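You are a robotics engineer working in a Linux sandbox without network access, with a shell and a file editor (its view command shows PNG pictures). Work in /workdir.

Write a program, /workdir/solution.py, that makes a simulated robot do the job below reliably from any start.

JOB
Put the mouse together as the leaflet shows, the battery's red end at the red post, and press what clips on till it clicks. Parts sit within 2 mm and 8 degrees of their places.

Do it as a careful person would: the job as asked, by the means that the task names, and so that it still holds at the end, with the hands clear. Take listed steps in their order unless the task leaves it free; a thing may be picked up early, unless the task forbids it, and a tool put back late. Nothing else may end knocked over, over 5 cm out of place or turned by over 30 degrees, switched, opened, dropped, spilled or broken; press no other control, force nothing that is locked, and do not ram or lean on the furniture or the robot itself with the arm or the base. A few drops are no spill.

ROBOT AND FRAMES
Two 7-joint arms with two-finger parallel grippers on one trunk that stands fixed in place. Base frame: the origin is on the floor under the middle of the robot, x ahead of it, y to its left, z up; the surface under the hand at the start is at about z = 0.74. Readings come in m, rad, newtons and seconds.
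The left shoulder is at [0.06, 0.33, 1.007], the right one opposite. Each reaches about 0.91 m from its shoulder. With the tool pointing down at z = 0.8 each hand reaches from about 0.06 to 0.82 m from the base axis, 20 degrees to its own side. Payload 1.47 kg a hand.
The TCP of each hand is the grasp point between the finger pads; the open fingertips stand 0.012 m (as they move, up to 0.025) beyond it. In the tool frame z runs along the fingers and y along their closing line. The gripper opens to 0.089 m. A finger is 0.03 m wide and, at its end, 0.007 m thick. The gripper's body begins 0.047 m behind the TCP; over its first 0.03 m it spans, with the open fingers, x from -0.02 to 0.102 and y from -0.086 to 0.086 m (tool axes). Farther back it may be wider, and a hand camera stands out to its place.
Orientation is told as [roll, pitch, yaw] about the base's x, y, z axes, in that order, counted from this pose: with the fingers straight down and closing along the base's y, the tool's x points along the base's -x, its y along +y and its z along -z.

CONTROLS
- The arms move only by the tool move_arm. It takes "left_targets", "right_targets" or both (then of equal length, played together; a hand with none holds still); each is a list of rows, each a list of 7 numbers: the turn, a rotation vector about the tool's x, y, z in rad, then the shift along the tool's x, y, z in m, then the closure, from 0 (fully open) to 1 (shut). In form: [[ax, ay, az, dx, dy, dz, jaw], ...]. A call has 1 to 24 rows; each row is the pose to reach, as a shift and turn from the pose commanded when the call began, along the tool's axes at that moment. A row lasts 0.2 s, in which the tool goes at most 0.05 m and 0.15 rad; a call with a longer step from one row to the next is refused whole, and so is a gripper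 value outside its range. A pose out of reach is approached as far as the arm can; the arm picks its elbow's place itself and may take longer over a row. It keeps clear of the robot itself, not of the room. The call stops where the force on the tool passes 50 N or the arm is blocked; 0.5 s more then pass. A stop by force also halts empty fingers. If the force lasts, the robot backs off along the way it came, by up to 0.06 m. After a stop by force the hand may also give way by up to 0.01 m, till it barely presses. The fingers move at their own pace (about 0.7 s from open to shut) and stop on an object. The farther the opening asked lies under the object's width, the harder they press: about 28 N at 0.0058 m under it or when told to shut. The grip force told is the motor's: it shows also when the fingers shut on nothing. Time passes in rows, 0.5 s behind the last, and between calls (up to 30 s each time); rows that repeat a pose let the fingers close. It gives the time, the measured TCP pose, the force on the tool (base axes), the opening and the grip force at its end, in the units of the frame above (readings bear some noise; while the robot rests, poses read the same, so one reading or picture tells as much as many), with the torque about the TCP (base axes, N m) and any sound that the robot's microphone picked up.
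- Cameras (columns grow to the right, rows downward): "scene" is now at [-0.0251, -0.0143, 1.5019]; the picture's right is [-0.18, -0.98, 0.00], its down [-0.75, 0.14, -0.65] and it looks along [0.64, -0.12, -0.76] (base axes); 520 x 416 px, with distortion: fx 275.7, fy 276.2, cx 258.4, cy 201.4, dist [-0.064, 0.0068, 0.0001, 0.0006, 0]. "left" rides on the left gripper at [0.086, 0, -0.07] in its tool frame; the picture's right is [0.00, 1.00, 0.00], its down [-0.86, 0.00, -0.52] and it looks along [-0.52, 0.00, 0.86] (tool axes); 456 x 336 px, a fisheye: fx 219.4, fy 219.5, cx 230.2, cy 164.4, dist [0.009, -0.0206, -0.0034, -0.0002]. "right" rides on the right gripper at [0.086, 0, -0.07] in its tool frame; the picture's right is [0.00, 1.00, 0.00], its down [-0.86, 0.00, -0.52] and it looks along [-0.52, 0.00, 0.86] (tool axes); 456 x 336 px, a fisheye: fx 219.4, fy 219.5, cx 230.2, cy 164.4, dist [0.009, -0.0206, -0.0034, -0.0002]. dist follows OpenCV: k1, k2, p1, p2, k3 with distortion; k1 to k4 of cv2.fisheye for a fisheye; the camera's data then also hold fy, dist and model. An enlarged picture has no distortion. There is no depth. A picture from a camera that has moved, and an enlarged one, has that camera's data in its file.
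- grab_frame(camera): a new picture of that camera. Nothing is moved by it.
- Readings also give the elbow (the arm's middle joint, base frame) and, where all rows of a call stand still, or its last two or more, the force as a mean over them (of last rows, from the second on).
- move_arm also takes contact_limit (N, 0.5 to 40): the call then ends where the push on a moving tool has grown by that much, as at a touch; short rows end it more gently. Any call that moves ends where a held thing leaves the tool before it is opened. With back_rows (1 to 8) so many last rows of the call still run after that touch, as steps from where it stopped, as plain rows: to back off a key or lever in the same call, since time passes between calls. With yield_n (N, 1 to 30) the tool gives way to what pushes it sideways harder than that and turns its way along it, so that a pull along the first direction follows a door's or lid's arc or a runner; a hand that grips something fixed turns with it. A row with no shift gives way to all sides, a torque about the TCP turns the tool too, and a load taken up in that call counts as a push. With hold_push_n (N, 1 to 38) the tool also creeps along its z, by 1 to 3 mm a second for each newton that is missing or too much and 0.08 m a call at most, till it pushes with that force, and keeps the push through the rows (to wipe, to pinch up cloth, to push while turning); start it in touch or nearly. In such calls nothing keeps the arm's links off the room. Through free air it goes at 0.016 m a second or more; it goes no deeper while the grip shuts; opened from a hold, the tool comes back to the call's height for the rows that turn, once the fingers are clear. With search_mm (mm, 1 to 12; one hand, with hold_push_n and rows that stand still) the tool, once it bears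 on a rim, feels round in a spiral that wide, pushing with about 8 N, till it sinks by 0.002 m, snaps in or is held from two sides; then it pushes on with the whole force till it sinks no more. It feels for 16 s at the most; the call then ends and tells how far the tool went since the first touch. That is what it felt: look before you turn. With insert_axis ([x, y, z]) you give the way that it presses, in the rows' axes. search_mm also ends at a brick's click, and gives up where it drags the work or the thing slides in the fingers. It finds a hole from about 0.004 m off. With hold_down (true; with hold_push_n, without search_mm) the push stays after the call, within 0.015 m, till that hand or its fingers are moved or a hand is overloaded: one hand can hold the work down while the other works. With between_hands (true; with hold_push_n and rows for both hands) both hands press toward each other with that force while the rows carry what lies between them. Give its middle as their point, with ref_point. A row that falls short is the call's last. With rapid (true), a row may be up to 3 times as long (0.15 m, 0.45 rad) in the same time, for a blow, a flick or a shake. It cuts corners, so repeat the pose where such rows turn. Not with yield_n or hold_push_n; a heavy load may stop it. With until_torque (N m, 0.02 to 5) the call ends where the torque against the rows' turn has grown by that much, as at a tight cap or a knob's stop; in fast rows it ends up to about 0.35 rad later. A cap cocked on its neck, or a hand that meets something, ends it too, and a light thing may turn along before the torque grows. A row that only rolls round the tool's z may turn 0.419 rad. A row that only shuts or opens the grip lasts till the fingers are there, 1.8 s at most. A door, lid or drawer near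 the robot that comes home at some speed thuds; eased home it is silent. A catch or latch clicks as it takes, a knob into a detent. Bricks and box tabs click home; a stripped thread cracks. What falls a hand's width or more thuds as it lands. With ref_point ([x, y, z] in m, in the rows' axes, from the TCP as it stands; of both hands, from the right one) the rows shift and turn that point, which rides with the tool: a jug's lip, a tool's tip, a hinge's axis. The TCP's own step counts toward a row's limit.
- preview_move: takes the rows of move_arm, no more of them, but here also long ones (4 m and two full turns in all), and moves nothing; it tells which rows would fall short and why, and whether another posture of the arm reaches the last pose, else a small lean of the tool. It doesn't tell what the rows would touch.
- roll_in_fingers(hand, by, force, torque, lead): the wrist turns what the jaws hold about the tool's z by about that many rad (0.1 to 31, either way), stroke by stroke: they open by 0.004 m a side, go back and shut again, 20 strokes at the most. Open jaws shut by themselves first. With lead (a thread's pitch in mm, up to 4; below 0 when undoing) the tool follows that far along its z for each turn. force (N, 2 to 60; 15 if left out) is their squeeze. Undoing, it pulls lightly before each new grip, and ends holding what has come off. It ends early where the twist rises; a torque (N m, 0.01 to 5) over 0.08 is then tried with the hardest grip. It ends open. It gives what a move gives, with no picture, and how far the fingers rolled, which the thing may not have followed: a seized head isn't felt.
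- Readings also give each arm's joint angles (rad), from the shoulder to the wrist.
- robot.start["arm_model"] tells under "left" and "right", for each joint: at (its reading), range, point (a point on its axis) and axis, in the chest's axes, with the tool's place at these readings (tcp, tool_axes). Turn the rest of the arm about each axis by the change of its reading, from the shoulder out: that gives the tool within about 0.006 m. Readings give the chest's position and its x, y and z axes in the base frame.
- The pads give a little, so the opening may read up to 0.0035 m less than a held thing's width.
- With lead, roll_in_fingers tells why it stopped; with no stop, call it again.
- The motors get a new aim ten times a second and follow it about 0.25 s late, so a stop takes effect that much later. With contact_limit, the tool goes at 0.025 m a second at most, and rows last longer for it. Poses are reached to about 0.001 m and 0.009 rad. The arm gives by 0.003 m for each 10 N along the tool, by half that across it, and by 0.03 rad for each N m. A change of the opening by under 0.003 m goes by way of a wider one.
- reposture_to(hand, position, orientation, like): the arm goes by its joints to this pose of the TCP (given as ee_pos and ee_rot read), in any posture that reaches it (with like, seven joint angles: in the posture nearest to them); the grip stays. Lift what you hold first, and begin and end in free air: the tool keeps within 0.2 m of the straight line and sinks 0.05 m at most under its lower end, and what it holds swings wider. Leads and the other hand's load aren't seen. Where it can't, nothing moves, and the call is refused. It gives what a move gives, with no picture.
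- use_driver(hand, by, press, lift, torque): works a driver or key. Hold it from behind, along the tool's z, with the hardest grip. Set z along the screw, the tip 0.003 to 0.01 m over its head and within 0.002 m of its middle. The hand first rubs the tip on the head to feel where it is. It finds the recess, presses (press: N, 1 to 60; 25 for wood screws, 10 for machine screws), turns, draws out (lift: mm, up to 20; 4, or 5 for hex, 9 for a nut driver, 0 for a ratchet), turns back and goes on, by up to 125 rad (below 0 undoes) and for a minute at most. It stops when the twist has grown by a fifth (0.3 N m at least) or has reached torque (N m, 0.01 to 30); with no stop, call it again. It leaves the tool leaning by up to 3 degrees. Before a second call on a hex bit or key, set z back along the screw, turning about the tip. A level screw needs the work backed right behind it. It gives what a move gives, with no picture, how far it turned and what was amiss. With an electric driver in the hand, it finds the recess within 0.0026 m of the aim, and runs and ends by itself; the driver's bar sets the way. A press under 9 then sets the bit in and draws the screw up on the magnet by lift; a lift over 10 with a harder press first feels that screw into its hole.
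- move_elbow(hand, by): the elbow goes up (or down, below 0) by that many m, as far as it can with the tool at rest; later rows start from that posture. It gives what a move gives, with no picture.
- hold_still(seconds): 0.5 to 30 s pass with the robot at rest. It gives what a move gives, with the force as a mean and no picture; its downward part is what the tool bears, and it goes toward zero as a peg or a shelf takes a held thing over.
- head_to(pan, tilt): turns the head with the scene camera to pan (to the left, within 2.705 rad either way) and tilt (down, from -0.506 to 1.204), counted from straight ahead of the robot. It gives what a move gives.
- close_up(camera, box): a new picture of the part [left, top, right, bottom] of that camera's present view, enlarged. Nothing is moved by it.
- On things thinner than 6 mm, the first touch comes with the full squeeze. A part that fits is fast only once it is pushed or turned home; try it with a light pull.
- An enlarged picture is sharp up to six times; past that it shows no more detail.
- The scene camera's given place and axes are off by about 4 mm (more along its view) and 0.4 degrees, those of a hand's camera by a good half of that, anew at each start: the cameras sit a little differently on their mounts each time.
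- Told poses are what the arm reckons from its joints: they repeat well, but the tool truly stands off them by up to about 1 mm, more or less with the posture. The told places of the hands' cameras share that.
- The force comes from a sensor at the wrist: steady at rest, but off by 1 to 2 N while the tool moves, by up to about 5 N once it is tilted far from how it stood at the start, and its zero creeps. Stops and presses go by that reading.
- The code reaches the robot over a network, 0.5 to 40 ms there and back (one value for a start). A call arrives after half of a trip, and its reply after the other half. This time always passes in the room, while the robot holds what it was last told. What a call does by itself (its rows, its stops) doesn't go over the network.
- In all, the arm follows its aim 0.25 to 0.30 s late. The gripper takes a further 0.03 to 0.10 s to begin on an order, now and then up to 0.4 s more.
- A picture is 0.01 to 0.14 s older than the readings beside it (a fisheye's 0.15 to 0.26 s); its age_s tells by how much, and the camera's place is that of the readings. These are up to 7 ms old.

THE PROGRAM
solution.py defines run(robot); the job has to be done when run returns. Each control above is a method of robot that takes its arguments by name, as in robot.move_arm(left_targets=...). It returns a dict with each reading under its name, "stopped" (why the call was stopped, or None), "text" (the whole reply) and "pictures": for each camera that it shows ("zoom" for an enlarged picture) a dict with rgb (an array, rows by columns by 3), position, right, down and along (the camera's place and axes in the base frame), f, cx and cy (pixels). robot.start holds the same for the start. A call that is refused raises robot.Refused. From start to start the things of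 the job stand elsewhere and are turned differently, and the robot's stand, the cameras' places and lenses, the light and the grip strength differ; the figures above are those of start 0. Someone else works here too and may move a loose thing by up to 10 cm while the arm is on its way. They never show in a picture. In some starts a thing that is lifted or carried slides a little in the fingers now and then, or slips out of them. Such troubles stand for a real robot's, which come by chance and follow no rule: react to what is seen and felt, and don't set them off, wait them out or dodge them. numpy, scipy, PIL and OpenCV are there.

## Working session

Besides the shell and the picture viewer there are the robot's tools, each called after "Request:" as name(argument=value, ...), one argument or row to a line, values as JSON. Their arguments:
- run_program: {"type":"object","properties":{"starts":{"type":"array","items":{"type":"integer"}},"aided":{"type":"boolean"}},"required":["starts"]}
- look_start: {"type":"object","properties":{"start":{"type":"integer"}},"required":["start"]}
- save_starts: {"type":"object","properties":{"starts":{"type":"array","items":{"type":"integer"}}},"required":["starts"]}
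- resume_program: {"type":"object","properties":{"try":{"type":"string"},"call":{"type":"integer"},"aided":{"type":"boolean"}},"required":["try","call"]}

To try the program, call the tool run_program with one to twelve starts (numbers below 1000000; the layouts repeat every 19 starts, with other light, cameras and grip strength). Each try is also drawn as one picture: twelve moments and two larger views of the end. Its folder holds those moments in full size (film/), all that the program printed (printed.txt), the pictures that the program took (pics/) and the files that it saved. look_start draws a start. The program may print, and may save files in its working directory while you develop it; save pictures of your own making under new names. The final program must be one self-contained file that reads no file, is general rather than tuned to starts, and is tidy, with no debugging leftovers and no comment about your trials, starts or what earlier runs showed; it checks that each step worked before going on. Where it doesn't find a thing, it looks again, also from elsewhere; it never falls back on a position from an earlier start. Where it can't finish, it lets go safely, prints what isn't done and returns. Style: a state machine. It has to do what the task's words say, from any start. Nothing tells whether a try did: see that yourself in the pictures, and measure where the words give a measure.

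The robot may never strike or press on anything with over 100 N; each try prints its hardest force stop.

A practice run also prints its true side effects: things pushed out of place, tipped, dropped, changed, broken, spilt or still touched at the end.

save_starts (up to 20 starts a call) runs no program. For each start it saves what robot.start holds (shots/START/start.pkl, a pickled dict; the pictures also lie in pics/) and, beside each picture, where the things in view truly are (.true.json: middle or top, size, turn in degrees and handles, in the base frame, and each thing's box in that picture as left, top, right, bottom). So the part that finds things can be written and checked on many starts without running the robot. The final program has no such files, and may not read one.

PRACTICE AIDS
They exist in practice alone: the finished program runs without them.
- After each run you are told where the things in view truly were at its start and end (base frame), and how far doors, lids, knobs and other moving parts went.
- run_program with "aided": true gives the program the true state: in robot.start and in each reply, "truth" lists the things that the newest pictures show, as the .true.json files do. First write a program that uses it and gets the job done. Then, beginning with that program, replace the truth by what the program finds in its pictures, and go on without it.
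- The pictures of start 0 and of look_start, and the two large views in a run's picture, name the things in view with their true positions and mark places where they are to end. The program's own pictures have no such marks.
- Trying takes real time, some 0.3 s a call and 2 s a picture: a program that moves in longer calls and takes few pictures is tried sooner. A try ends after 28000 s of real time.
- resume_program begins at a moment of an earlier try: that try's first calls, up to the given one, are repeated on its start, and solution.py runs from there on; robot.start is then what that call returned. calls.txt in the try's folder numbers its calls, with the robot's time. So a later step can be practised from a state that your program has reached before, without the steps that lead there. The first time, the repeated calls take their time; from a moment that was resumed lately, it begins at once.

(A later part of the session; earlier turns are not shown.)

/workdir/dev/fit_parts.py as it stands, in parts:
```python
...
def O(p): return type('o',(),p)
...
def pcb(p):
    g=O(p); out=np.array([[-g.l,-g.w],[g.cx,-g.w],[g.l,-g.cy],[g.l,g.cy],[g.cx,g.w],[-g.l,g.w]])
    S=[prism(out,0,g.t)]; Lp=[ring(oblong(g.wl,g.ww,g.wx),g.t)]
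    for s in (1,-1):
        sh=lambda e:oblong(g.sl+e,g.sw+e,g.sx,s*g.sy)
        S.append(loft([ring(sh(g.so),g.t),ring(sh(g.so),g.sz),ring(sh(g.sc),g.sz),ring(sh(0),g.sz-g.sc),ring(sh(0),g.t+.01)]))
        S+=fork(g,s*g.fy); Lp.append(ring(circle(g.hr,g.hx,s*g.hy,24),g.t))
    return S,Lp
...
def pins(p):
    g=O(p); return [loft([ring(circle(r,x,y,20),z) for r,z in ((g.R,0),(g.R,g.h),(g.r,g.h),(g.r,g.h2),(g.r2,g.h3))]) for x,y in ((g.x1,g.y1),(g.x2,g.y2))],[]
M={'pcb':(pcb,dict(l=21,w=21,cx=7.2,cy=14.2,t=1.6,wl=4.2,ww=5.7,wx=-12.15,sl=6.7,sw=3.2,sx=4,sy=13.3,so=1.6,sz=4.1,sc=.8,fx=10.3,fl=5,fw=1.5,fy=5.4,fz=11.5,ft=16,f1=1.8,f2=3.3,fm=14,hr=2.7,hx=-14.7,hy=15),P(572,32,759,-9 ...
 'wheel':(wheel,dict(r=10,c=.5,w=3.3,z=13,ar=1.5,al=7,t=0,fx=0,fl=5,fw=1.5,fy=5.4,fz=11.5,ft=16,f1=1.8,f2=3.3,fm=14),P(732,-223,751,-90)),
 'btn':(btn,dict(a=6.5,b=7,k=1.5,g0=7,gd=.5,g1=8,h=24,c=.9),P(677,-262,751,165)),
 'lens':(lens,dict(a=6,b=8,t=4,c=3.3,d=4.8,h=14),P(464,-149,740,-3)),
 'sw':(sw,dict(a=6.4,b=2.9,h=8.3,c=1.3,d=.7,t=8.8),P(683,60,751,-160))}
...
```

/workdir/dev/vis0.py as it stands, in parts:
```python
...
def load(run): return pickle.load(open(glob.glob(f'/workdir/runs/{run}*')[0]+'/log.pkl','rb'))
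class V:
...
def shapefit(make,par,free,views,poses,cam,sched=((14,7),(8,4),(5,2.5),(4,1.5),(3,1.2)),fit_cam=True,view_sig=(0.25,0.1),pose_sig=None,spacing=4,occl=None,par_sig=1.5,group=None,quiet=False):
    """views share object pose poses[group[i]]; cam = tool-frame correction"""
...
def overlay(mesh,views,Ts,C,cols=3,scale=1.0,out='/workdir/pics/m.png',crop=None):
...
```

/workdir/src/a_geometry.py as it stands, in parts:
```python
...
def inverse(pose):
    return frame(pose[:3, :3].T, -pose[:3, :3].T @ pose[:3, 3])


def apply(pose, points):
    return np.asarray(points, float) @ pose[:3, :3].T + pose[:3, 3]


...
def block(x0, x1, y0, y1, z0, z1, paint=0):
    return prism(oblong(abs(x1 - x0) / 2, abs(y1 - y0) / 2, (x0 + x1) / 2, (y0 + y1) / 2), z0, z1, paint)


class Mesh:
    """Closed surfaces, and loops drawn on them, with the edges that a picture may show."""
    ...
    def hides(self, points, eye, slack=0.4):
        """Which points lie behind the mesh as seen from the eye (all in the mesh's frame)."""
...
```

```bash
cd /workdir && cat dev/vis0.py && cat dev/fit_base.py dev/fit_parts.py
```

```text
# dev-time multi view shape fitting
import sys,pickle,glob
exec(open('/workdir/src/a_geometry.py').read())
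from scipy.optimize import least_squares
np.set_printoptions(suppress=True,linewidth=200,precision=2)
MOUNT=frame(Rotation.from_matrix(np.array([[0,1,0],[-0.8559,0,-0.5172],[-0.5172,0,0.8559]]).T).as_matrix(),(85.67,0,-70.29))
def load(run): return pickle.load(open(glob.glob(f'/workdir/runs/{run}*')[0]+'/log.pkl','rb'))
class V:
    def __init__(s,pic):
        s.rgb=pic['rgb']; s.f=pic['f']; s.c=np.array([pic['cx'],pic['cy']])
        s.told=frame(Rotation.from_matrix(np.array([pic['right'],pic['down'],pic['along']]).T).as_matrix(),np.array(pic['position'])*1000)
        s.im=cv2.GaussianBlur(s.rgb.astype('f4'),(0,0),0.8)
    def px(s,P): return s.c+s.f*P[:,:2]/P[:,2:]
def peaks(v,uv,n,R,sig):
    t=np.c_[-n[:,1],n[:,0]]; k=np.arange(-R-2,R+3); prof=0
    for o in (-2,-1,0,1,2):
        g=(uv+o*t)[:,None]+k[None,:,None]*n[:,None]
        prof=prof+cv2.remap(v.im,g[...,0].astype('f4'),g[...,1].astype('f4'),cv2.INTER_LINEAR,borderMode=cv2.BORDER_REPLICATE)/5
    g=np.linalg.norm(prof[:,2:]-prof[:,:-2],axis=2)/2
    m=g[:,1:-1]; pk=(m>=g[:,:-2])&(m>g[:,2:]); d=k[2:-2]
    sub=0.5*(g[:,:-2]-g[:,2:])/np.minimum(g[:,:-2]-2*m+g[:,2:],-1e-6)
    st=np.maximum(m-1.5,0); st=st/(st+6)
    sc=pk*st*np.exp(-0.5*((d+sub*pk)/sig)**2)
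    j=sc.argmax(1); i=np.arange(len(j))
    return d[j]+sub[i,j]*pk[i,j], st[i,j]*(sc[i,j]>0)
def response(v):
    if not hasattr(v,'resp'):
        gx=cv2.Sobel(v.im,cv2.CV_32F,1,0)/8; gy=cv2.Sobel(v.im,cv2.CV_32F,0,1)/8
        a=(gx*gx-gy*gy).sum(2); b=2*(gx*gy).sum(2); out=[]
        for k in range(8):
            m=np.maximum(np.sqrt(np.maximum(a*np.cos(k*np.pi/4)+b*np.sin(k*np.pi/4),0))-1.5,0); out.append(np.pad(cv2.GaussianBlur((m/(m+6)).astype('f4'),(0,0),1.2),64))
        v.resp=np.array(out)
    return v.resp
def bestshift(v,uv,n,R):
    r=response(v); b=np.round(np.arctan2(n[:,1],n[:,0])/(np.pi/8)).astype(int)%8; u=uv.round().astype(int)+64; acc=0
    for k,(x,y) in zip(b,u): acc=acc+r[k,y-R:y+R+1,x-R:x+R+1]
    y,x=np.unravel_index(acc.argmax(),acc.shape); return np.array([x-R,y-R])
def tw(x): return frame(rot(x[3:]/100),x[:3])
def shapefit(make,par,free,views,poses,cam,sched=((14,7),(8,4),(5,2.5),(4,1.5),(3,1.2)),fit_cam=True,view_sig=(0.25,0.1),pose_sig=None,spacing=4,occl=None,par_sig=1.5,group=None,quiet=False):
    """views share object pose poses[group[i]]; cam = tool-frame correction"""
    par=dict(par); nv=len(views); group=group or [0]*nv; no=len(poses)
    x=np.r_[[par[k] for k in free],np.zeros(6*no),cam,np.zeros(6*nv)]; nf=len(free); x0=x.copy()
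    pose_sig=np.array(pose_sig if pose_sig is not None else [50,50,50,50,50,50.])
    def unpack(x):
        p=dict(par); p.update(zip(free,x[:nf]))
        T=[poses[k]@tw(x[nf+6*k:nf+6*k+6]) for k in range(no)]; c=x[nf+6*no:nf+6*no+6]
        C=[v.told@tw(c)@tw(x[nf+6*no+6+6*i:][:6]) for i,v in enumerate(views)]
        return p,T,C
    cache={}
    def pts(p):
        k=tuple(p.values())
        if k not in cache:
            if len(cache)>200: cache.clear()
            a=make(p); cache[k]=np.vstack([s[0] for s in a[0]]+list(a[1]))
        return cache[k]
    for R,sig in sched:
        p,T,C=unpack(x); mesh=Mesh(*make(p)); obs=[]
        for i,v in enumerate(views):
            A=inverse(C[i])@T[group[i]]; e,sh,rim=mesh.outline(inverse(A)[:3,3],spacing/v.f)
            P=mesh.along(e,sh); uv=v.px(apply(A,P)); t=unit(v.px(apply(A,P+1e-3*unit(mesh.points[e[:,1]]-mesh.points[e[:,0]])))-uv); n=np.c_[-t[:,1],t[:,0]]
            ok=(uv>3).all(1)&(uv<np.array(v.rgb.shape[1::-1])-4).all(1)
            if occl: ok&=~occl(i,apply(T[group[i]],P),C[i])
            e,sh,uv,n=e[ok],sh[ok],uv[ok],n[ok]
            R_=R
            if R>=20: uv=uv+bestshift(v,uv,n,R); R_=5
            d,w=peaks(v,uv,n,R_,min(sig,R_)); obs.append((e,sh,uv+d[:,None]*n,n,w))
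        def raw(x):
            p,T,C=unpack(x); Q=pts(p); r=[]
            for i,v in enumerate(views):
                e,sh,m,n,w=obs[i]; P=Q[e[:,0]]+sh[:,None]*(Q[e[:,1]]-Q[e[:,0]])
                r.append(((v.px(apply(inverse(C[i])@T[group[i]],P))-m)*n).sum(1))
            return np.concatenate(r)
        W=np.concatenate([o[4] for o in obs])
        ps=np.r_[np.full(nf,par_sig),np.tile(pose_sig,no),([3,3,3,.4,.4,.4] if fit_cam else [1e-3]*6),np.tile([view_sig[0]]*3+[view_sig[1]]*3,nv)]
        r=raw(x); J=np.array([(raw(x+1e-3*e)-r)/1e-3 for e in np.eye(len(x))]).T; dx=np.zeros(len(x))
        for it in range(12):
            rr=r+J@dx; w=W/(1+(rr/(0.6*sig*(1+3*0.6**it*(R>=20))))**2)**2/4
            dx=np.linalg.solve(J.T@(J*w[:,None])+np.diag(ps**-2.),-J.T@(w*r)-(x-x0)/ps**2)
        x=x+dx
    r=raw(x); p,T,C=unpack(x); good=(W>0.15)&(np.abs(r)<1.5)
    sd=np.sqrt(np.diag(np.linalg.inv(J.T@(J*w[:,None])+np.diag(ps**-2.))))
    if not quiet:
        print('inliers %.2f rms %.2f'%(good.mean(),np.sqrt(np.mean(r[good]**2))),'cam',x[nf+6*no:][:6],'view rms',x[nf+6*no+6:].reshape(-1,6).std(0))
        print(' '.join(f"{k}={p[k]:.2f}({s:.2f})" for k,s in zip(free,sd)))
        for t in T: print('pose',t[:3,3],Rotation.from_matrix(t[:3,:3]).as_euler('xyz',degrees=True))
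    return p,T,x[nf+6*no:][:6],C
def overlay(mesh,views,Ts,C,cols=3,scale=1.0,out='/workdir/pics/m.png',crop=None):
    ims=[]
    for v,T,c in zip(views,Ts,C):
        A=inverse(c)@T; e,sh,rim=mesh.outline(inverse(A)[:3,3],5/v.f); uv=v.px(apply(A,mesh.along(e,sh)))
        im=cv2.resize(v.rgb,None,fx=scale,fy=scale,interpolation=cv2.INTER_CUBIC)
        for u in ((uv+.5)*scale-.5).round().astype(int):
            if 0<=u[0]<im.shape[1] and 0<=u[1]<im.shape[0]: im[u[1],u[0]]=(0,255,255)
        if crop: k=int(crop*im.shape[0]); im=im[k:-k,k:-k]
        ims.append(im)
    while len(ims)%cols: ims.append(ims[0]*0)
    cv2.imwrite(out,np.vstack([np.hstack(ims[i:i+cols]) for i in range(0,len(ims),cols)])[...,::-1])
exec(open('/workdir/dev/vis0.py').read())
L=load('010'); views=[V(l['pic']) for l in L if l['tag']=='base']
def sup(a,b,n,cnt=64):
    t=np.arange(cnt)*2*np.pi/cnt; return np.c_[a*np.sign(np.cos(t))*np.abs(np.cos(t))**(2/n),b*np.sign(np.sin(t))*np.abs(np.sin(t))**(2/n)]
def pocket(shape,top,depth,ch):
    return loft([ring(shape(ch+.6),top-depth-.5),ring(shape(ch+.6),top),ring(shape(ch+.3),top),ring(shape(ch),top),ring(shape(0),top-ch),ring(shape(0),top-depth)],[9,9,0,0,0],caps=(9,0))
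def make(p):
    g=type('o',(),p); t=g.top
    S=[block(g.r0,g.r1,-g.rw,g.rw,t,g.rz),block(g.b0,g.b1,-g.bw,g.bw,t,g.bz),loft([ring(oblong(2,g.nw,58),6),ring(oblong(.1,g.nw,g.n0),g.nz)],9)]
    for s in (1,-1):
        S+=[block(-g.sl,g.sl,s*g.s0,s*g.s1,0,g.sz),block(s*g.e0,s*g.e1,-g.ew,g.ew,0,g.sz)]
        S.append(loft([ring(circle(g.pr,g.px,s*g.py,16),t),ring(circle(g.pr,g.px,s*g.py,16),g.pz1),ring(circle(g.pr2,g.px,s*g.py,16),g.pz)]))
        S.append(pocket(lambda e:circle(g.wr+e,g.wx,s*g.wy),t,g.wd,g.ch))
    S+=[pocket(lambda e:oblong(g.bl+e,g.bh+e,g.bx),t,g.bd,g.bch),pocket(lambda e:oblong(g.ul+e,g.uh+e,g.ux,g.uy),t,g.ud,g.ch),pocket(lambda e:oblong(g.ll+e,g.lh+e,g.lx),t,g.ld,g.ch)]
    S.append(prism(sup(59,28,g.tn),0.5,1.5,9))
    Lp=[ring(sup(g.ta,g.tb,g.tn),t)]
    return S,Lp,[9]
par=dict(top=9,ta=56.3,tb=25.4,tn=2.8,r0=4.0,r1=6.6,rw=4,rz=16.1,b0=-49.2,b1=-47.2,bw=4,bz=14.3,n0=51,nw=7.2,nz=19.3,sl=25,s0=29.6,s1=37.6,sz=3.6,e0=60.6,e1=68.6,ew=11,pr=2.2,pr2=1.2,px=14.5,py=15,pz1=18,pz=19.6,bl=25.4,bh=7.4,bx=-21.5,ul=6.3,uh=2.5,ux=-29,uy=14,ll=6.3,lh=8.3,lx=17,wr=6.3,wx=-5,wy=17,ch=.7,bch=.7,wd=5,bd=5,ud=5,ld=4)
T=frame(rot([0,0,-np.pi/2]),(666,-96.8,750.5))
if __name__=='__main__':
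    p,Ts,cam,C=shapefit(make,par,[],views,[T],np.zeros(6),sched=((40,8),(30,4),(20,3),(4,2)),view_sig=(.3,.03),pose_sig=[10,10,10,1,1,1],spacing=6)
    p,Ts,cam,C=shapefit(make,par,[k for k in par if k not in ('sl','e0')],views,Ts,cam,sched=((6,3),(5,2.5),(4,1.5),(3,1.2),(3,1)),pose_sig=[10,10,10,1,1,1],view_sig=(.3,.03),spacing=6,par_sig=.5)
    pickle.dump((p,Ts,cam),open('/workdir/dev/base.pkl','wb'))
    for v,c in zip(views[::2],C[::2]): print((c@inverse(v.told@tw(cam))@np.r_[Ts[0][:3,3],1])[:3]-Ts[0][:3,3])
    k=[0,1,10,11,20,21,26,27,28]
    overlay(Mesh(*make(p)),[views[i] for i in k],Ts*9,[C[i] for i in k])
exec(open('/workdir/dev/vis0.py').read())
L=load('010'); cam=np.array([1.48,-.45,.39,-.56,-.4,-.06])
def O(p): return type('o',(),p)
def P(x,y,z,yaw): return frame(rot([0,0,yaw*DEG]),(x-.75,y+.6,z+.45))
XZ=frame(np.array([[1,0,0],[0,0,-1],[0,1,0.]]))
def fork(g,y):
    S=[block(g.fx-g.fl,g.fx+g.fl,y-g.fw,y+g.fw,g.t,g.fz)]
    for s in (1,-1):
        o=np.array([[g.fl,g.fz],[g.fl,g.ft],[g.f2,g.ft],[g.f1,g.fm],[g.f1,g.fz]])*[s,1]+[g.fx,0]
        S.append(prism(o,-y-g.fw,-y+g.fw,0,XZ))
    return S
def pcb(p):
    g=O(p); out=np.array([[-g.l,-g.w],[g.cx,-g.w],[g.l,-g.cy],[g.l,g.cy],[g.cx,g.w],[-g.l,g.w]])
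    S=[prism(out,0,g.t)]; Lp=[ring(oblong(g.wl,g.ww,g.wx),g.t)]
    for s in (1,-1):
        sh=lambda e:oblong(g.sl+e,g.sw+e,g.sx,s*g.sy)
        S.append(loft([ring(sh(g.so),g.t),ring(sh(g.so),g.sz),ring(sh(g.sc),g.sz),ring(sh(0),g.sz-g.sc),ring(sh(0),g.t+.01)]))
        S+=fork(g,s*g.fy); Lp.append(ring(circle(g.hr,g.hx,s*g.hy,24),g.t))
    return S,Lp
def wheel(p):
    g=O(p); S=[loft([ring(circle(r,count=40),z) for r,z in ((g.r-g.c,-g.w),(g.r,g.c-g.w),(g.r,g.w-g.c),(g.r-g.c,g.w))],pose=shift(0,0,g.z)@XZ),prism(circle(g.ar,count=12),-g.al,g.al,0,shift(0,0,g.z)@XZ)]
    return S+fork(g,g.fy)+fork(g,-g.fy),[]
def btn(p):
    g=O(p); s=lambda e:oblong(g.a+e,g.b+e,corner=g.k+e*.5)
    return [loft([ring(s(0),0),ring(s(0),g.g0),ring(s(-g.gd),g.g0+g.gd),ring(s(0),g.g1),ring(s(0),g.h-g.c),ring(s(-g.c),g.h)])],[]
def lens(p):
    g=O(p); return [block(-g.a,g.a,-g.b,g.b,0,g.t),block(-g.c,g.c,-g.d,g.d,g.t,g.h)],[]
def sw(p):
    g=O(p); return [block(-g.a,g.a,-g.b,g.b,0,g.h),block(-g.c,g.c,-g.d,g.d,g.h,g.t)],[]
def pins(p):
    g=O(p); return [loft([ring(circle(r,x,y,20),z) for r,z in ((g.R,0),(g.R,g.h),(g.r,g.h),(g.r,g.h2),(g.r2,g.h3))]) for x,y in ((g.x1,g.y1),(g.x2,g.y2))],[]
M={'pcb':(pcb,dict(l=21,w=21,cx=7.2,cy=14.2,t=1.6,wl=4.2,ww=5.7,wx=-12.15,sl=6.7,sw=3.2,sx=4,sy=13.3,so=1.6,sz=4.1,sc=.8,fx=10.3,fl=5,fw=1.5,fy=5.4,fz=11.5,ft=16,f1=1.8,f2=3.3,fm=14,hr=2.7,hx=-14.7,hy=15),P(572,32,759,-90)),
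 'wheel':(wheel,dict(r=10,c=.5,w=3.3,z=13,ar=1.5,al=7,t=0,fx=0,fl=5,fw=1.5,fy=5.4,fz=11.5,ft=16,f1=1.8,f2=3.3,fm=14),P(732,-223,751,-90)),
 'btn':(btn,dict(a=6.5,b=7,k=1.5,g0=7,gd=.5,g1=8,h=24,c=.9),P(677,-262,751,165)),
 'lens':(lens,dict(a=6,b=8,t=4,c=3.3,d=4.8,h=14),P(464,-149,740,-3)),
 'sw':(sw,dict(a=6.4,b=2.9,h=8.3,c=1.3,d=.7,t=8.8),P(683,60,751,-160))}
if __name__=='__main__':
    for name in sys.argv[1:]:
        make,par,T=M[name]; views=[V(l['pic']) for l in L if l['tag']==name]
        p,Ts,_,C=shapefit(make,par,[],views,[T],cam,fit_cam=True,sched=((40,8),(20,3),(6,3)),view_sig=(.2,.01),pose_sig=[2,2,.5,.2,.2,2],quiet=True) if 0 else shapefit(make,par,[],views,[T],cam,fit_cam=False,sched=((40,8),(20,3),(6,3)),view_sig=(.2,.01),pose_sig=[2,2,.3,.2,.2,2],quiet=True)
        p,Ts,_,C=shapefit(make,par,list(par),views,Ts,cam,fit_cam=False,sched=((10,5),(7,3.5),(5,2.5),(4,1.5),(3,1.2)),view_sig=(.15,.01),pose_sig=[1,1,.3,.2,.2,2],par_sig=.7)
        n=len(views); overlay(Mesh(*make(p)),views[:8],Ts*8,C,cols=4,scale=.85,out=f'/workdir/pics/f_{name}.png')
```

```bash
cd /workdir && cat dev/fit_shell.py dev/fit_cover.py dev/fit_misc.py dev/e10.py tools_truth.py; ls runs runs/013_start12 runs/010*
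```

```text
exec(open('/workdir/dev/vis0.py').read())
from scipy.interpolate import CubicSpline
L=load('010'); cam=np.array([1.48,-.45,.39,-.56,-.4,-.06])
def O(p): return type('o',(),p)
def P(x,y,z,yaw): return frame(rot([0,0,yaw*DEG]),(x-.75,y+.6,z+.45))
def prof(g,x):
    u=np.abs(x)/g.L
    a=g.A*(1-u**g.n)**(1/g.n)*(1+g.a1*x/600)
    b=(g.H+g.h1*x/60+g.h2*(x/60)**2)*(1-u**g.k)**(1/g.k)
    return a,b
def section(a,b,m,t0,t1,cnt):
    t=np.linspace(t0,t1,cnt); c,s=np.cos(t),np.sin(t)
    r=(np.abs(c)**m+np.abs(s)**m)**(-1/m)
    return np.c_[a*r*c,b*r*s]
def palm(p):
    g=O(p); xs=g.x1+(g.x0-g.x1)*np.sin(np.linspace(0,1,14)*np.pi/2); R=[]
    for x in xs:
        a,b=prof(g,x); o=section(a,b,g.m,0,np.pi,25); i=section(max(a-g.t,1),max(b-g.t,.5),g.m,0,np.pi,25)
        R.append(np.c_[np.full(50,x),np.vstack([o,i[::-1]])])
    return [loft(R)],[]
def cover(p,side=1):
    g=O(p); xs=g.x0+(g.x1-g.x0)*np.sin(np.linspace(0,1,12)*np.pi/2); R=[]
    for x in xs:
        a,b=prof(g,x); pts=[]
        for aa,bb in ((a,b),(a-g.t,b-g.t)):
            y0=min(g.y0,aa-.2); z=bb*(1-(y0/aa)**g.m)**(1/g.m); pts.append(section(aa,bb,g.m,0,np.arctan2(z/bb,y0/aa),12))
        R.append(np.c_[np.full(24,x),np.vstack([pts[0],pts[1][::-1]])]*[1,side,1])
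    tube=loft([ring(circle(r,g.tx,side*g.ty,20),z) for r,z in ((g.ri,g.tz+5),(g.ri,g.tz+g.tc),(g.ri+g.tc,g.tz),(g.tr,g.tz),(g.tr,23))],1)
    return [loft(R),tube],[]
if __name__=='__main__':
  if sys.argv[1]=='palm':
    par=dict(L=60,A=29,n=2.8,a1=0,H=33,h1=-6,h2=0,k=2.8,m=2.5,t=2,x0=-59,x1=9.5)
    views=[V(l['pic']) for l in L if l['tag']=='palm']
    T=P(565,-339,751,-156)@shift(25,0,0)
    p,Ts,_,C=shapefit(palm,par,[],views,[T],cam,fit_cam=False,sched=((40,8),(20,3),(16,8)),view_sig=(.2,.01),pose_sig=[2,2,.3,.2,.2,2],quiet=True)
    free=[k for k in par if k not in('L',)]
    p,Ts,_,C=shapefit(palm,par,free,views,Ts,cam,fit_cam=False,sched=((19,12),(19,10),(15,7),(10,5),(7,3.5),(5,2.5),(4,1.5),(3,1.2)),view_sig=(.15,.01),pose_sig=[1,1,.2,.2,.2,2],par_sig=1.5)
    overlay(Mesh(*palm(p)),views[:8],Ts*8,C,cols=4,scale=.85)
    pickle.dump((p,Ts),open('/workdir/dev/palm.pkl','wb'))
  if sys.argv[1]=='cover':
    par=dict(L=60,A=29.05,n=2.7,a1=0,H=32.86,h1=-6.3,h2=-.5,k=2.2,m=2.62,t=1.95,x0=9.5,x1=58,y0=7.5,tx=14.5,ty=15,tr=4.2,ri=2.4,tc=.6,tz=7)
    for name,side,c,yaw in (('pink',1,(553,-232,761),109),('grey',-1,(583,-65,761),161)):
        views=[V(l['pic']) for l in L if l['tag']==name]; mk=lambda p:cover(p,side); best=None
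        for pit in (-10,0,10):
          for dy in (-10,0,10):
            T=P(*c,yaw+dy)@turn(EY,pit*DEG)@turn(EX,side*81*DEG)@shift(-34,-18*side,-15.5)
            p,Ts,_,C=shapefit(mk,par,[],views,[T],cam,fit_cam=False,sched=((40,8),(19,12),(19,10),(19,8),(12,6),(8,4)),view_sig=(.1,.01),pose_sig=[5,5,5,20,20,20],quiet=True,spacing=8)
            m=Mesh(*mk(p)); sc=0
            for v,cc in zip(views,C):
                A=inverse(cc)@Ts[0]; e,sh,rim=m.outline(inverse(A)[:3,3],8/v.f); Q=m.along(e,sh); uv=v.px(apply(A,Q)); t=unit(v.px(apply(A,Q+1e-3*unit(m.points[e[:,1]]-m.points[e[:,0]])))-uv)
                d,w=peaks(v,uv,np.c_[-t[:,1],t[:,0]],5,3); sc+=w.mean()
            if best is None or sc>best[0]: best=(sc,Ts)
        Ts=best[1]; print(best[0])
        free=[k for k in par if k not in('L','a1','A')]
        p,Ts,_,C=shapefit(mk,par,free,views,Ts,cam,fit_cam=False,sched=((19,12),(19,10),(15,7),(10,5),(7,3.5),(5,2.5),(4,1.5),(3,1.2)),view_sig=(.15,.01),pose_sig=[3,3,3,5,5,5],par_sig=1.)
        overlay(Mesh(*mk(p)),views[:8],Ts*8,C,cols=4,scale=.85,out=f'/workdir/pics/f_{name}.png')
        print('lowest',apply(Ts[0],Mesh(*mk(p)).points)[:,2].min())
        pickle.dump((p,Ts),open(f'/workdir/dev/{name}.pkl','wb'))
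exec(open('/workdir/dev/fit_shell.py').read().split("if __name__")[0])
def cover2(p,side=1):
    g=O(p); s=np.linspace(0,1,13); xs=g.x0+(g.x1-g.x0)*np.sin(s*np.pi/2*.9)/np.sin(np.pi/2*.9); R=[]
    A=CubicSpline(np.linspace(0,1,5),[p[f'a{i}'] for i in range(5)])(s); B=CubicSpline(np.linspace(0,1,5),[p[f'b{i}'] for i in range(5)])(s)
    for x,a,b,u in zip(xs,A,B,s):
        pts=[]; t=g.t+g.t1*u**3
        for aa,bb in ((a,b),(a-t,b-t)):
            y0=min(g.y0+g.y1*u+g.y2*u*u,aa-.2); z=bb*(1-(y0/aa)**g.m)**(1/g.m); pts.append(section(aa,bb,g.m,0,np.arctan2(z/bb,y0/aa),12))
        R.append(np.c_[np.full(24,x),np.vstack([pts[0],pts[1][::-1]])]*[1,side,1])
    tube=loft([ring(circle(r,g.tx,side*g.ty,20),z) for r,z in ((g.ri,g.tz+.5),(g.ri,g.tz),(g.tr,g.tz),(g.tr,24))],1)
    return [loft(R),tube],[]
def rescore(m,views,C,T):
    sc=[]
    for v,cc in zip(views,C):
        A=inverse(cc)@T; e,sh,rim=m.outline(inverse(A)[:3,3],8/v.f); Q=m.along(e,sh); uv=v.px(apply(A,Q)); t=unit(v.px(apply(A,Q+1e-3*unit(m.points[e[:,1]]-m.points[e[:,0]])))-uv)
        d,w=peaks(v,uv,np.c_[-t[:,1],t[:,0]],3,3); sc.append(w.mean())
    return np.mean(sc)
if __name__=='__main__':
    p,Ts=pickle.load(open('/workdir/dev/pink.pkl','rb')); g=O(p)
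    s=np.linspace(0,1,5); xs=9.5+(58.5-9.5)*np.sin(s*np.pi/2*.9)/np.sin(np.pi/2*.9); a,b=prof(g,xs)
    par=dict(m=2.62,t=1.9,t1=0,x0=9.5,x1=58.5,y0=7.5,y1=0,y2=0,tx=15.5,ty=15,tr=3.6,ri=2.4,tz=6.6); par.update({f'a{i}':a[i] for i in range(5)}); par.update({f'b{i}':b[i] for i in range(5)}); par.update(a4=13,b4=8)
    for name,side in (('pink',1),('grey',-1)):
        views=[V(l['pic']) for l in L if l['tag']==name]; mk=lambda p:cover2(p,side)
        Ts=pickle.load(open(f'/workdir/dev/{name}.pkl','rb'))[1]
        p,Ts,_,C=shapefit(mk,par,[],views,Ts,cam,fit_cam=False,sched=((40,8),(19,12),(19,10),(19,8),(12,6),(8,4)),view_sig=(.1,.01),pose_sig=[5,5,5,20,20,20],quiet=True,spacing=8)
        free=[k for k in par if k not in('x0','a0')]
        for rep in range(2):
            p,Ts,_,C=shapefit(mk,p,free,views,Ts,cam,fit_cam=False,sched=((20,3),(20,3),(7,3.5),(5,2.5),(4,1.5),(3,1.2)),view_sig=(.6,.01),pose_sig=[3,3,3,5,5,5],par_sig=1.)
        overlay(Mesh(*mk(p)),views[:8],Ts*8,C,cols=4,scale=.85,out=f'/workdir/pics/f_{name}.png')
        print('lowest',apply(Ts[0],Mesh(*mk(p)).points)[:,2].min()); par=dict(p,y0=7.5,y1=0,y2=0,t1=0,ri=2.6)
        pickle.dump((p,Ts),open(f'/workdir/dev/{name}2.pkl','wb'))
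exec(open('/workdir/dev/vis0.py').read())
def O(p): return type('o',(),p)
XZ=frame(np.array([[1,0,0],[0,0,1],[0,-1,0.]]))
def tipz(w): return 59.098+61-149.8+55*np.sqrt(1-((w/2-9)/55)**2)
def finger(p):
    g=O(p)
    def plate(hx,z0,z1,r,y0,y1): return prism(oblong(hx,(z1-z0)/2,0,-(z0+z1)/2,r),y0,y1,0,XZ)
    return [plate(g.px,-g.pl,-g.pe,g.pr,g.y0,g.pt),plate(g.hx,-g.l,g.e,g.r,g.pt,g.t),block(-g.rx,g.rx,g.t,g.rt,-32,-g.re)],[]
if sys.argv[1]=='finger':
    L=load('010'); cam=np.array([1.48,-.45,.39,-.56,-.4,-.06]); views=[]
    for k,l in enumerate([l for l in L if l['tag']=='own']):
        for s in ((-1,),(1,),(1,-1))[k%3]:
            v=V(l['pic']); w=l['open']*1000; F=turn(EZ,0 if s>0 else np.pi)@shift(0,w/2,tipz(w)); v.told=inverse(F)@MOUNT@tw(cam); views.append(v)
    par=dict(px=14.5,pl=40,pe=1.2,pr=3,y0=0,pt=2.2,hx=15.2,l=41,e=0,r=3.5,t=7.2,rx=7.5,rt=14,re=9.6)
    occl=lambda i,P,C: P[:,2]<-24
    p,Ts,_,C=shapefit(finger,par,[k for k in par if k not in('pl','l')],views,[np.eye(4)],np.zeros(6),fit_cam=False,sched=((8,4),(6,3),(5,2.5),(4,1.5),(3,1.2)),view_sig=(.02,.01),pose_sig=[.001]*6,par_sig=.7,occl=occl)
    overlay(Mesh(*finger(p)),views,Ts*12,C,cols=4,scale=.85)
    p,Ts,c2,C=shapefit(finger,p,[k for k in par if k not in('pl','l')],views,[np.eye(4)],np.zeros(6),fit_cam=True,sched=((6,3),(5,2.5),(4,1.5),(3,1.2)),view_sig=(.02,.01),pose_sig=[.001]*6,par_sig=.3,occl=occl)
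def rec(p):
    g=O(p); s=lambda e:oblong(g.a+e,g.b+e,corner=g.k+e*.5)
    return [block(-g.c,g.c,-g.d,g.d,0,g.t),loft([ring(s(-g.ch),g.t),ring(s(0),g.t+g.ch),ring(s(0),g.h-g.ch),ring(s(-g.ch),g.h)])],[]
def wt(p):
    g=O(p); return [loft([ring(circle(r),z) for r,z in ((g.r-g.c,0),(g.r,g.c),(g.r,g.h-g.c),(g.r-g.c,g.h))])],[]
def bat(p):
    g=O(p); return [loft([ring(circle(r),z) for r,z in ((g.r,-25),(g.r,g.b),(g.r,g.e),(g.n,g.e),(g.n,g.t))],[0,1,2,2],pose=shift(0,0,7)@turn(EY,np.pi/2))],[]
if sys.argv[1]=='small':
    L=load('006')
    for name,mk,par,T,idx in (('rec',rec,dict(a=7,b=3,k=1,ch=.5,t=9,h=17,c=6,d=2.25),frame(rot([0,0,-79*DEG]),(618,169,751)),(0,1,2,3)),('wt',wt,dict(r=6,c=.8,h=17),shift(683,186,751),(4,5,7)),('bat',bat,dict(r=7,b=12,e=24,n=2.5,t=25),frame(rot([0,0,-128*DEG]),(735,197,751)),(8,9,10))):
        views=[V(L[i]['pic']) for i in idx]
        p,Ts,_,C=shapefit(mk,par,[],views,[T],np.zeros(6),fit_cam=False,sched=((60,8),(40,3),(20,3),(6,3)),view_sig=(2,.01),pose_sig=[1,1,.3,.2,.2,2],quiet=True)
        p,Ts,_,C=shapefit(mk,par,[k for k in par if k not in('h',)],views,Ts,np.zeros(6),fit_cam=False,sched=((40,4),(10,5),(7,3.5),(5,2.5),(4,1.5),(3,1.2)),view_sig=(1.5,.01),pose_sig=[1,1,.3,.5,.5,2],par_sig=.7)
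        overlay(Mesh(*mk(p)),views,Ts*8,C,cols=4,scale=.85,out=f'/workdir/pics/f_{name}.png')

import pickle,time
def run(robot):
    t0=time.time(); rig=Rig(robot); T=robot.start['truth']; T=T['things'] if isinstance(T,dict) else T
    pos={t['name']:t['centre'] for t in T}; log=[]
    if 'green project board' in pos: b=np.array(pos['green project board'][:2])+[0.03,0]
    elif 'cream basket' in pos: b=np.array(pos['cream basket'][:2])+[0.085,-0.468]
    else: b=np.array(pos['mouse circuit board'][:2])+[0.095,-0.13]
    c=time.process_time(); w=time.time(); a=np.random.rand(300,300)
    for k in range(300): np.sin(a).sum()
    print('bench',round(time.process_time()-c,2),round(time.time()-w,2))
    for a in rig.arms:
        goal=a.posed(np.array([370,a.sign*400,1000.]),np.zeros(3),-a.sign*0.6)
        a.go(*a.way(a.aim,goal,a.spin)); print(a.side,a.reading('joint angles'),np.round(a.solve(goal),2))
    rig.call('head_to',pan=float(np.arctan2(b[1],b[0])),tilt=0.87); rig.call('hold_still',seconds=1.0)
    r=rig.call('grab_frame',camera='scene'); p=r['pictures']['scene']; log.append(dict(tag='scene',pic=p,truth=r.get('truth'),base=b))
    for dv in (-.085,.085):
      for du in (-.28,0,.28):
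        d=np.array([b[0]-0.05,b[1],0.755])-p['position']; u=p['cx']+p['f']*((d@p['right'])/(d@p['along'])+du); v=p['cy']+p['f']*((d@p['down'])/(d@p['along'])+dv); w=p['f']*0.165
        r=rig.call('close_up',camera='scene',box=[float(u-w),float(v-w*.8),float(u+w),float(v+w*.8)]); log.append(dict(tag='szoom',pic=r['pictures']['zoom'],truth=r.get('truth')))
    pickle.dump(log,open('log.pkl','wb')); print('real',round(time.time()-t0),list(r.keys())[:6],r['text'][:150])
import json,glob,pickle
for s in range(19):
    seen={}
    for f in glob.glob(f'shots/{s}/pics/*.true.json'):
        d=json.load(open(f))
        if s==0 and 'scene' in f: print(str(d)[:600])
        for t in (d if isinstance(d,list) else d.get('things',[])):
            seen[(t['name'],tuple(t['centre']))]=t
    st=pickle.load(open(f'shots/{s}/start.pkl','rb'))
    print('== start',s, st['left_ee_pos'],st['right_ee_pos'],st['chest position'],st['head pan, tilt'])
    for k in sorted(seen):
        t=seen[k]
        if 'shirt' in k[0]: continue
        print('   ',t['name'][:22].ljust(22),t['centre'],t.get('yaw'),t.get('tilt'), t.get('size') if (s==0 or 'basket' in k[0]) else '')
runs:
002_start0
003_start0
004_start0
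005_start0
006_start0
007_start0
008_start0
009_start0
010_start0
011_start0
011_start4
012_start0
012_start1
012_start10
012_start11
012_start2
012_start3
012_start4
012_start5
012_start6
012_start7
012_start8
012_start9
013_start12
013_start13
013_start14
013_start15
013_start16
013_start17
013_start18

runs/010_start0:
calls.txt
film
film.png
log.pkl
pics
printed.txt
solution.py

runs/013_start12:
calls.txt
film
film.png
log.pkl
pics
printed.txt
solution.py
```

View /workdir/start0/pics/000_scene.png

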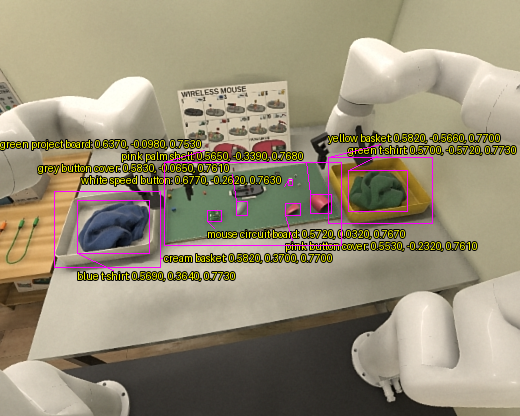

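```bash
cd /workdir && cat > dev/canvas.py <<'EOF'
import pickle,glob,sys,numpy as np,cv2
def log(s): return pickle.load(open(glob.glob(f'/workdir/runs/01[23]_start{s}')[0]+'/log.pkl','rb'))
def canvas(s):
    L=log(s)[1:]; P=[l['pic'] for l in L]
    x0=min(-p['cx'] for p in P); y0=min(-p['cy'] for p in P)
    W=int(max(p['rgb'].shape[1]-p['cx'] for p in P)-x0)+1; H=int(max(p['rgb'].shape[0]-p['cy'] for p in P)-y0)+1
    im=np.zeros((H,W,3),'u1')
    for p in P:
        x=int(round(-p['cx']-x0)); y=int(round(-p['cy']-y0)); h,w=p['rgb'].shape[:2]; im[y:y+h,x:x+w]=p['rgb'][:H-y,:W-x]
    return im,P
if __name__=='__main__':
    im,P=canvas(int(sys.argv[1])); print(im.shape,[(p['f'],p['cx'],p['cy'],p['rgb'].shape) for p in P]); cv2.imwrite('/workdir/pics/m.png',im[...,::-1])
EOF
python3 dev/canvas.py 9
```

```text
(684, 1396, 3) [(1541.3, 703.3, 353.7, (417, 520, 3)), (1566.7, 265.7, 354.3, (417, 520, 3)), (1546.7, -172.6, 354.0, (417, 520, 3)), (1541.3, 703.3, 88.0, (417, 520, 3)), (1566.7, 265.7, 87.5, (417, 520, 3)), (1546.7, -172.6, 87.9, (417, 520, 3))]
```

View /workdir/pics/m.png

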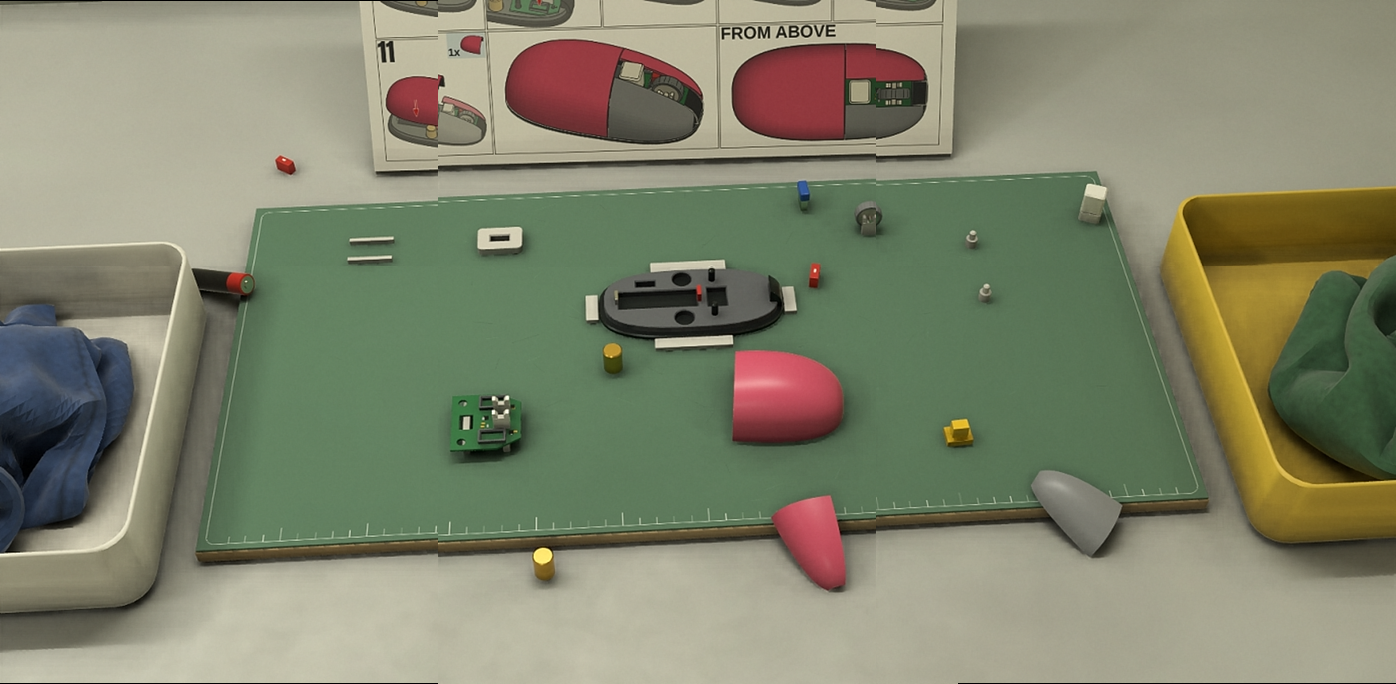

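```bash
cd /workdir
python3 - <<'EOF'
exec(open('/workdir/dev/vis0.py').read())
for r in ('010','006','011_start0','011_start4'):
    L=load(r); print(r,[(l['tag'],l['pic']['rgb'].shape[1],int(l['pic']['f'])) for l in L][:200] if r!='010' else [(t,sum(l['tag']==t for l in L)) for t in dict.fromkeys(l['tag'] for l in L)], L[0].keys())
import pickle; print(pickle.load(open('/workdir/dev/base.pkl','rb'))[1][0])
EOF
cat dev/lm.py; python3 dev/lm.py 010 4 0.6 pins wheel pcb
```

```text
010 [('own', 9), ('base', 30), ('pcb', 8), ('pink', 9), ('grey', 7), ('palm', 7), ('wheel', 4), ('btn', 4), ('lens', 4), ('sw', 2), ('pins', 4)] dict_keys(['tag', 'hand', 'pic', 'pose', 'open'])
006 [('rec', 456, 1701), ('rec', 456, 1701), ('rec', 456, 1701), ('rec', 456, 1701), ('wt', 456, 1701), ('wt', 456, 1701), ('wt', 456, 1701), ('wt', 456, 1701), ('bat', 456, 1073), ('bat', 456, 1072), ('bat', 456, 1079), ('bat', 456, 1075), ('sw', 456, 1701), ('sw', 456, 1701), ('sw', 456, 1701), ('sw', 456, 1701), ('hold', 456, 411), ('hold', 456, 410), ('hold', 456, 409), ('hold', 456, 410), ('fing', 456, 1590), ('fing', 456, 1590), ('fing', 456, 1590), ('fing', 456, 1590)] dict_keys(['tag', 'hand', 'pic', 'pose', 'truth', 'text'])
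011_start0 [('start', 520, 275), ('scene', 520, 275), ('szoom', 520, 1274), ('szoom', 520, 1295), ('szoom', 520, 1280), ('top', 456, 354), ('top', 456, 354), ('top', 456, 354), ('top', 456, 354), ('top', 456, 354), ('top', 456, 354), ('top', 456, 354), ('top', 456, 354)] dict_keys(['tag', 'pic', 'base', 'truth'])
011_start4 [('start', 520, 245), ('scene', 520, 245), ('szoom', 520, 1275), ('szoom', 520, 1291), ('szoom', 520, 1278), ('top', 456, 354), ('top', 456, 354), ('top', 456, 354), ('top', 456, 354), ('top', 456, 354), ('top', 456, 354), ('top', 456, 354), ('top', 456, 354)] dict_keys(['tag', 'pic', 'base', 'truth'])
[[  0.     1.    -0.   666.25]
 [ -1.     0.    -0.   -97.42]
 [ -0.     0.     1.   751.69]
 [  0.     0.     0.     1.  ]]
import sys,pickle
from PIL import Image,ImageDraw
run,cols,scale=sys.argv[1],int(sys.argv[2]),float(sys.argv[3]); sel=sys.argv[4:]
import glob
run=glob.glob(f'/workdir/runs/{run}*')[0]
L=pickle.load(open(run+'/log.pkl','rb'))
items=[(i,l) for i,l in enumerate(L) if not sel or str(l['tag']) in sel or str(i) in sel]
w=int(456*scale)
W=Image.new('RGB',(cols*w,((len(items)+cols-1)//cols)*w))
for k,(i,l) in enumerate(items):
    im=Image.fromarray(l['pic']['rgb']); im=im.resize((w,int(w*im.size[1]/im.size[0])),Image.LANCZOS)
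    ImageDraw.Draw(im).text((2,2),f"{i} {l['tag']}",fill=(255,255,0))
    W.paste(im,((k%cols)*w,(k//cols)*w))
W.save('/workdir/pics/m.png'); print(len(items))
16
```

View /workdir/pics/m.png

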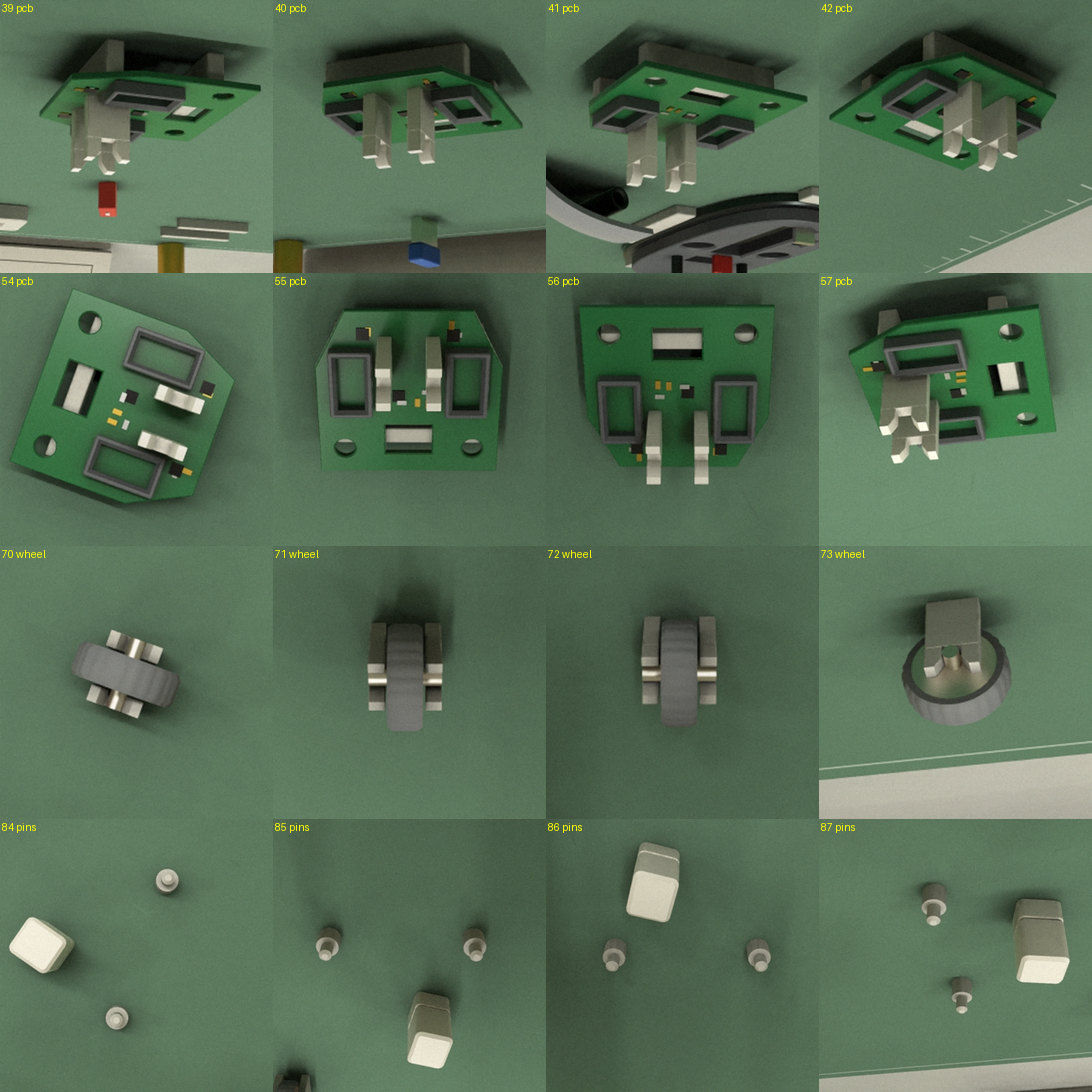

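```bash
cd /workdir && cat > dev/fit_station.py <<'EOF'
exec(open('/workdir/dev/fit_parts.py').read().split("if __name__")[0])
B=pickle.load(open('/workdir/dev/base.pkl','rb'))[1][0]
views=[V(l['pic']) for l in L if l['tag']=='pins']
par=dict(R=4,h=6.5,r=2.2,h2=14,r2=1.2,h3=15.2,x1=185,y1=48,x2=185,y2=-7)
p,Ts,_,C=shapefit(pins,par,[],views,[B],cam,fit_cam=False,sched=((50,8),(20,3),(6,3)),view_sig=(.2,.01),pose_sig=[5,5,.01,.01,.01,2])
for k in '12':
    q=apply(inverse(B)@Ts[0],[p['x'+k],p['y'+k],0]); par['x'+k],par['y'+k]=q[:2]
p,Ts,_,C=shapefit(pins,par,list(par),views,[B],cam,fit_cam=False,sched=((19,8),(10,5),(7,3.5),(5,2.5),(4,1.5),(3,1.2)),view_sig=(.2,.01),pose_sig=[.01]*6,par_sig=1.)
overlay(Mesh(*pins(p)),views,Ts*4,C,cols=4,scale=.8)
for name in ('pcb','wheel'):
    make,par,T=M[name]; views=[V(l['pic']) for l in L if l['tag']==name]
    p,Ts,_,C=shapefit(make,par,[],views,[T],cam,fit_cam=False,sched=((40,8),(20,3),(6,3),(4,1.5)),view_sig=(.2,.01),pose_sig=[2,2,.3,.2,.2,2],quiet=True)
    print(name,(inverse(B)@Ts[0])[:3,3])
    if name=='pcb':
        def rails(p):
            g=O(p); return [block(g.x0,g.x1,-g.w,g.w,-8,0),block(g.x2,g.x3,-g.w,g.w,-8,0)],[]
        pm=Mesh(*pcb(par)); T=Ts[0]
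        q,T2,_,C=shapefit(rails,dict(x0=-14,x1=-10,x2=10,x3=14,w=15),['x0','x1','x2','x3','w'],views,Ts,cam,fit_cam=False,sched=((19,8),(10,5),(7,3.5),(5,2.5),(4,1.5)),view_sig=(.1,.01),pose_sig=[.01]*6,occl=lambda i,P,c: pm.hides(apply(inverse(T),P),(inverse(T)@c)[:3,3]))
        overlay(Mesh(*rails(q)),views,Ts*8,C,cols=4,scale=.6,out='/workdir/pics/m2.png')
EOF
python3 dev/fit_station.py
```

```text
inliers 0.44 rms 0.71 cam [ 1.48 -0.45  0.39 -0.56 -0.4  -0.06] view rms [0.1  0.11 0.01 0.   0.   0.  ]

pose [ 666.9  -106.45  751.68] [  0.03   0.07 -90.98]
inliers 0.49 rms 0.58 cam [ 1.48 -0.45  0.39 -0.56 -0.4  -0.06] view rms [0.09 0.11 0.01 0.   0.   0.  ]
R=3.86(0.05) h=6.63(0.21) r=2.11(0.08) h2=13.91(0.97) r2=1.01(0.36) h3=15.20(0.51) x1=194.88(0.12) y1=45.08(0.13) x2=193.80(0.18) y2=-9.54(0.20)
pose [666.25 -97.42 751.69] [  0.03   0.07 -89.91]
pcb [-130.29  -95.26    7.56]Traceback (most recent call last):
  File "/workdir/dev/fit_station.py", line 18, in <module>
    q,T2,_,C=shapefit(rails,dict(x0=-14,x1=-10,x2=10,x3=14,w=15),['x0','x1','x2','x3','w'],views,Ts,cam,fit_cam=False,sched=((19,8),(10,5),(7,3.5),(5,2.5),(4,1.5)),view_sig=(.1,.01),pose_sig=[.01]*6,occl=lambda i,P,c: pm.hides(apply(inverse(T),P),(inverse(T)@c)[:3,3]))
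             ~~~~~~~~^^^^^^^^^^^^^^^^^^^^^^^^^^^^^^^^^^^^^^^^^^^^^^^^^^^^^^^^^^^^^^^^^^^^^^^^^^^^^^^^^^^^^^^^^^^^^^^^^^^^^^^^^^^^^^^^^^^^^^^^^^^^^^^^^^^^^^^^^^^^^^^^^^^^^^^^^^^^^^^^^^^^^^^^^^^^^^^^^^^^^^^^^^^^^^^^^^^^^^^^^^^^^^^^^^^^^^^^^^^^^^^^^^^^^^^^^^^^^^^^^^^^^^^^
  File "<string>", line 66, in shapefit
  File "<string>", line 18, in peaks
cv2.error: OpenCV(4.12.0) /io/opencv/modules/imgproc/src/imgwarp.cpp:1703: error: (-215:Assertion failed) !_map1.empty() in function 'remap'
```

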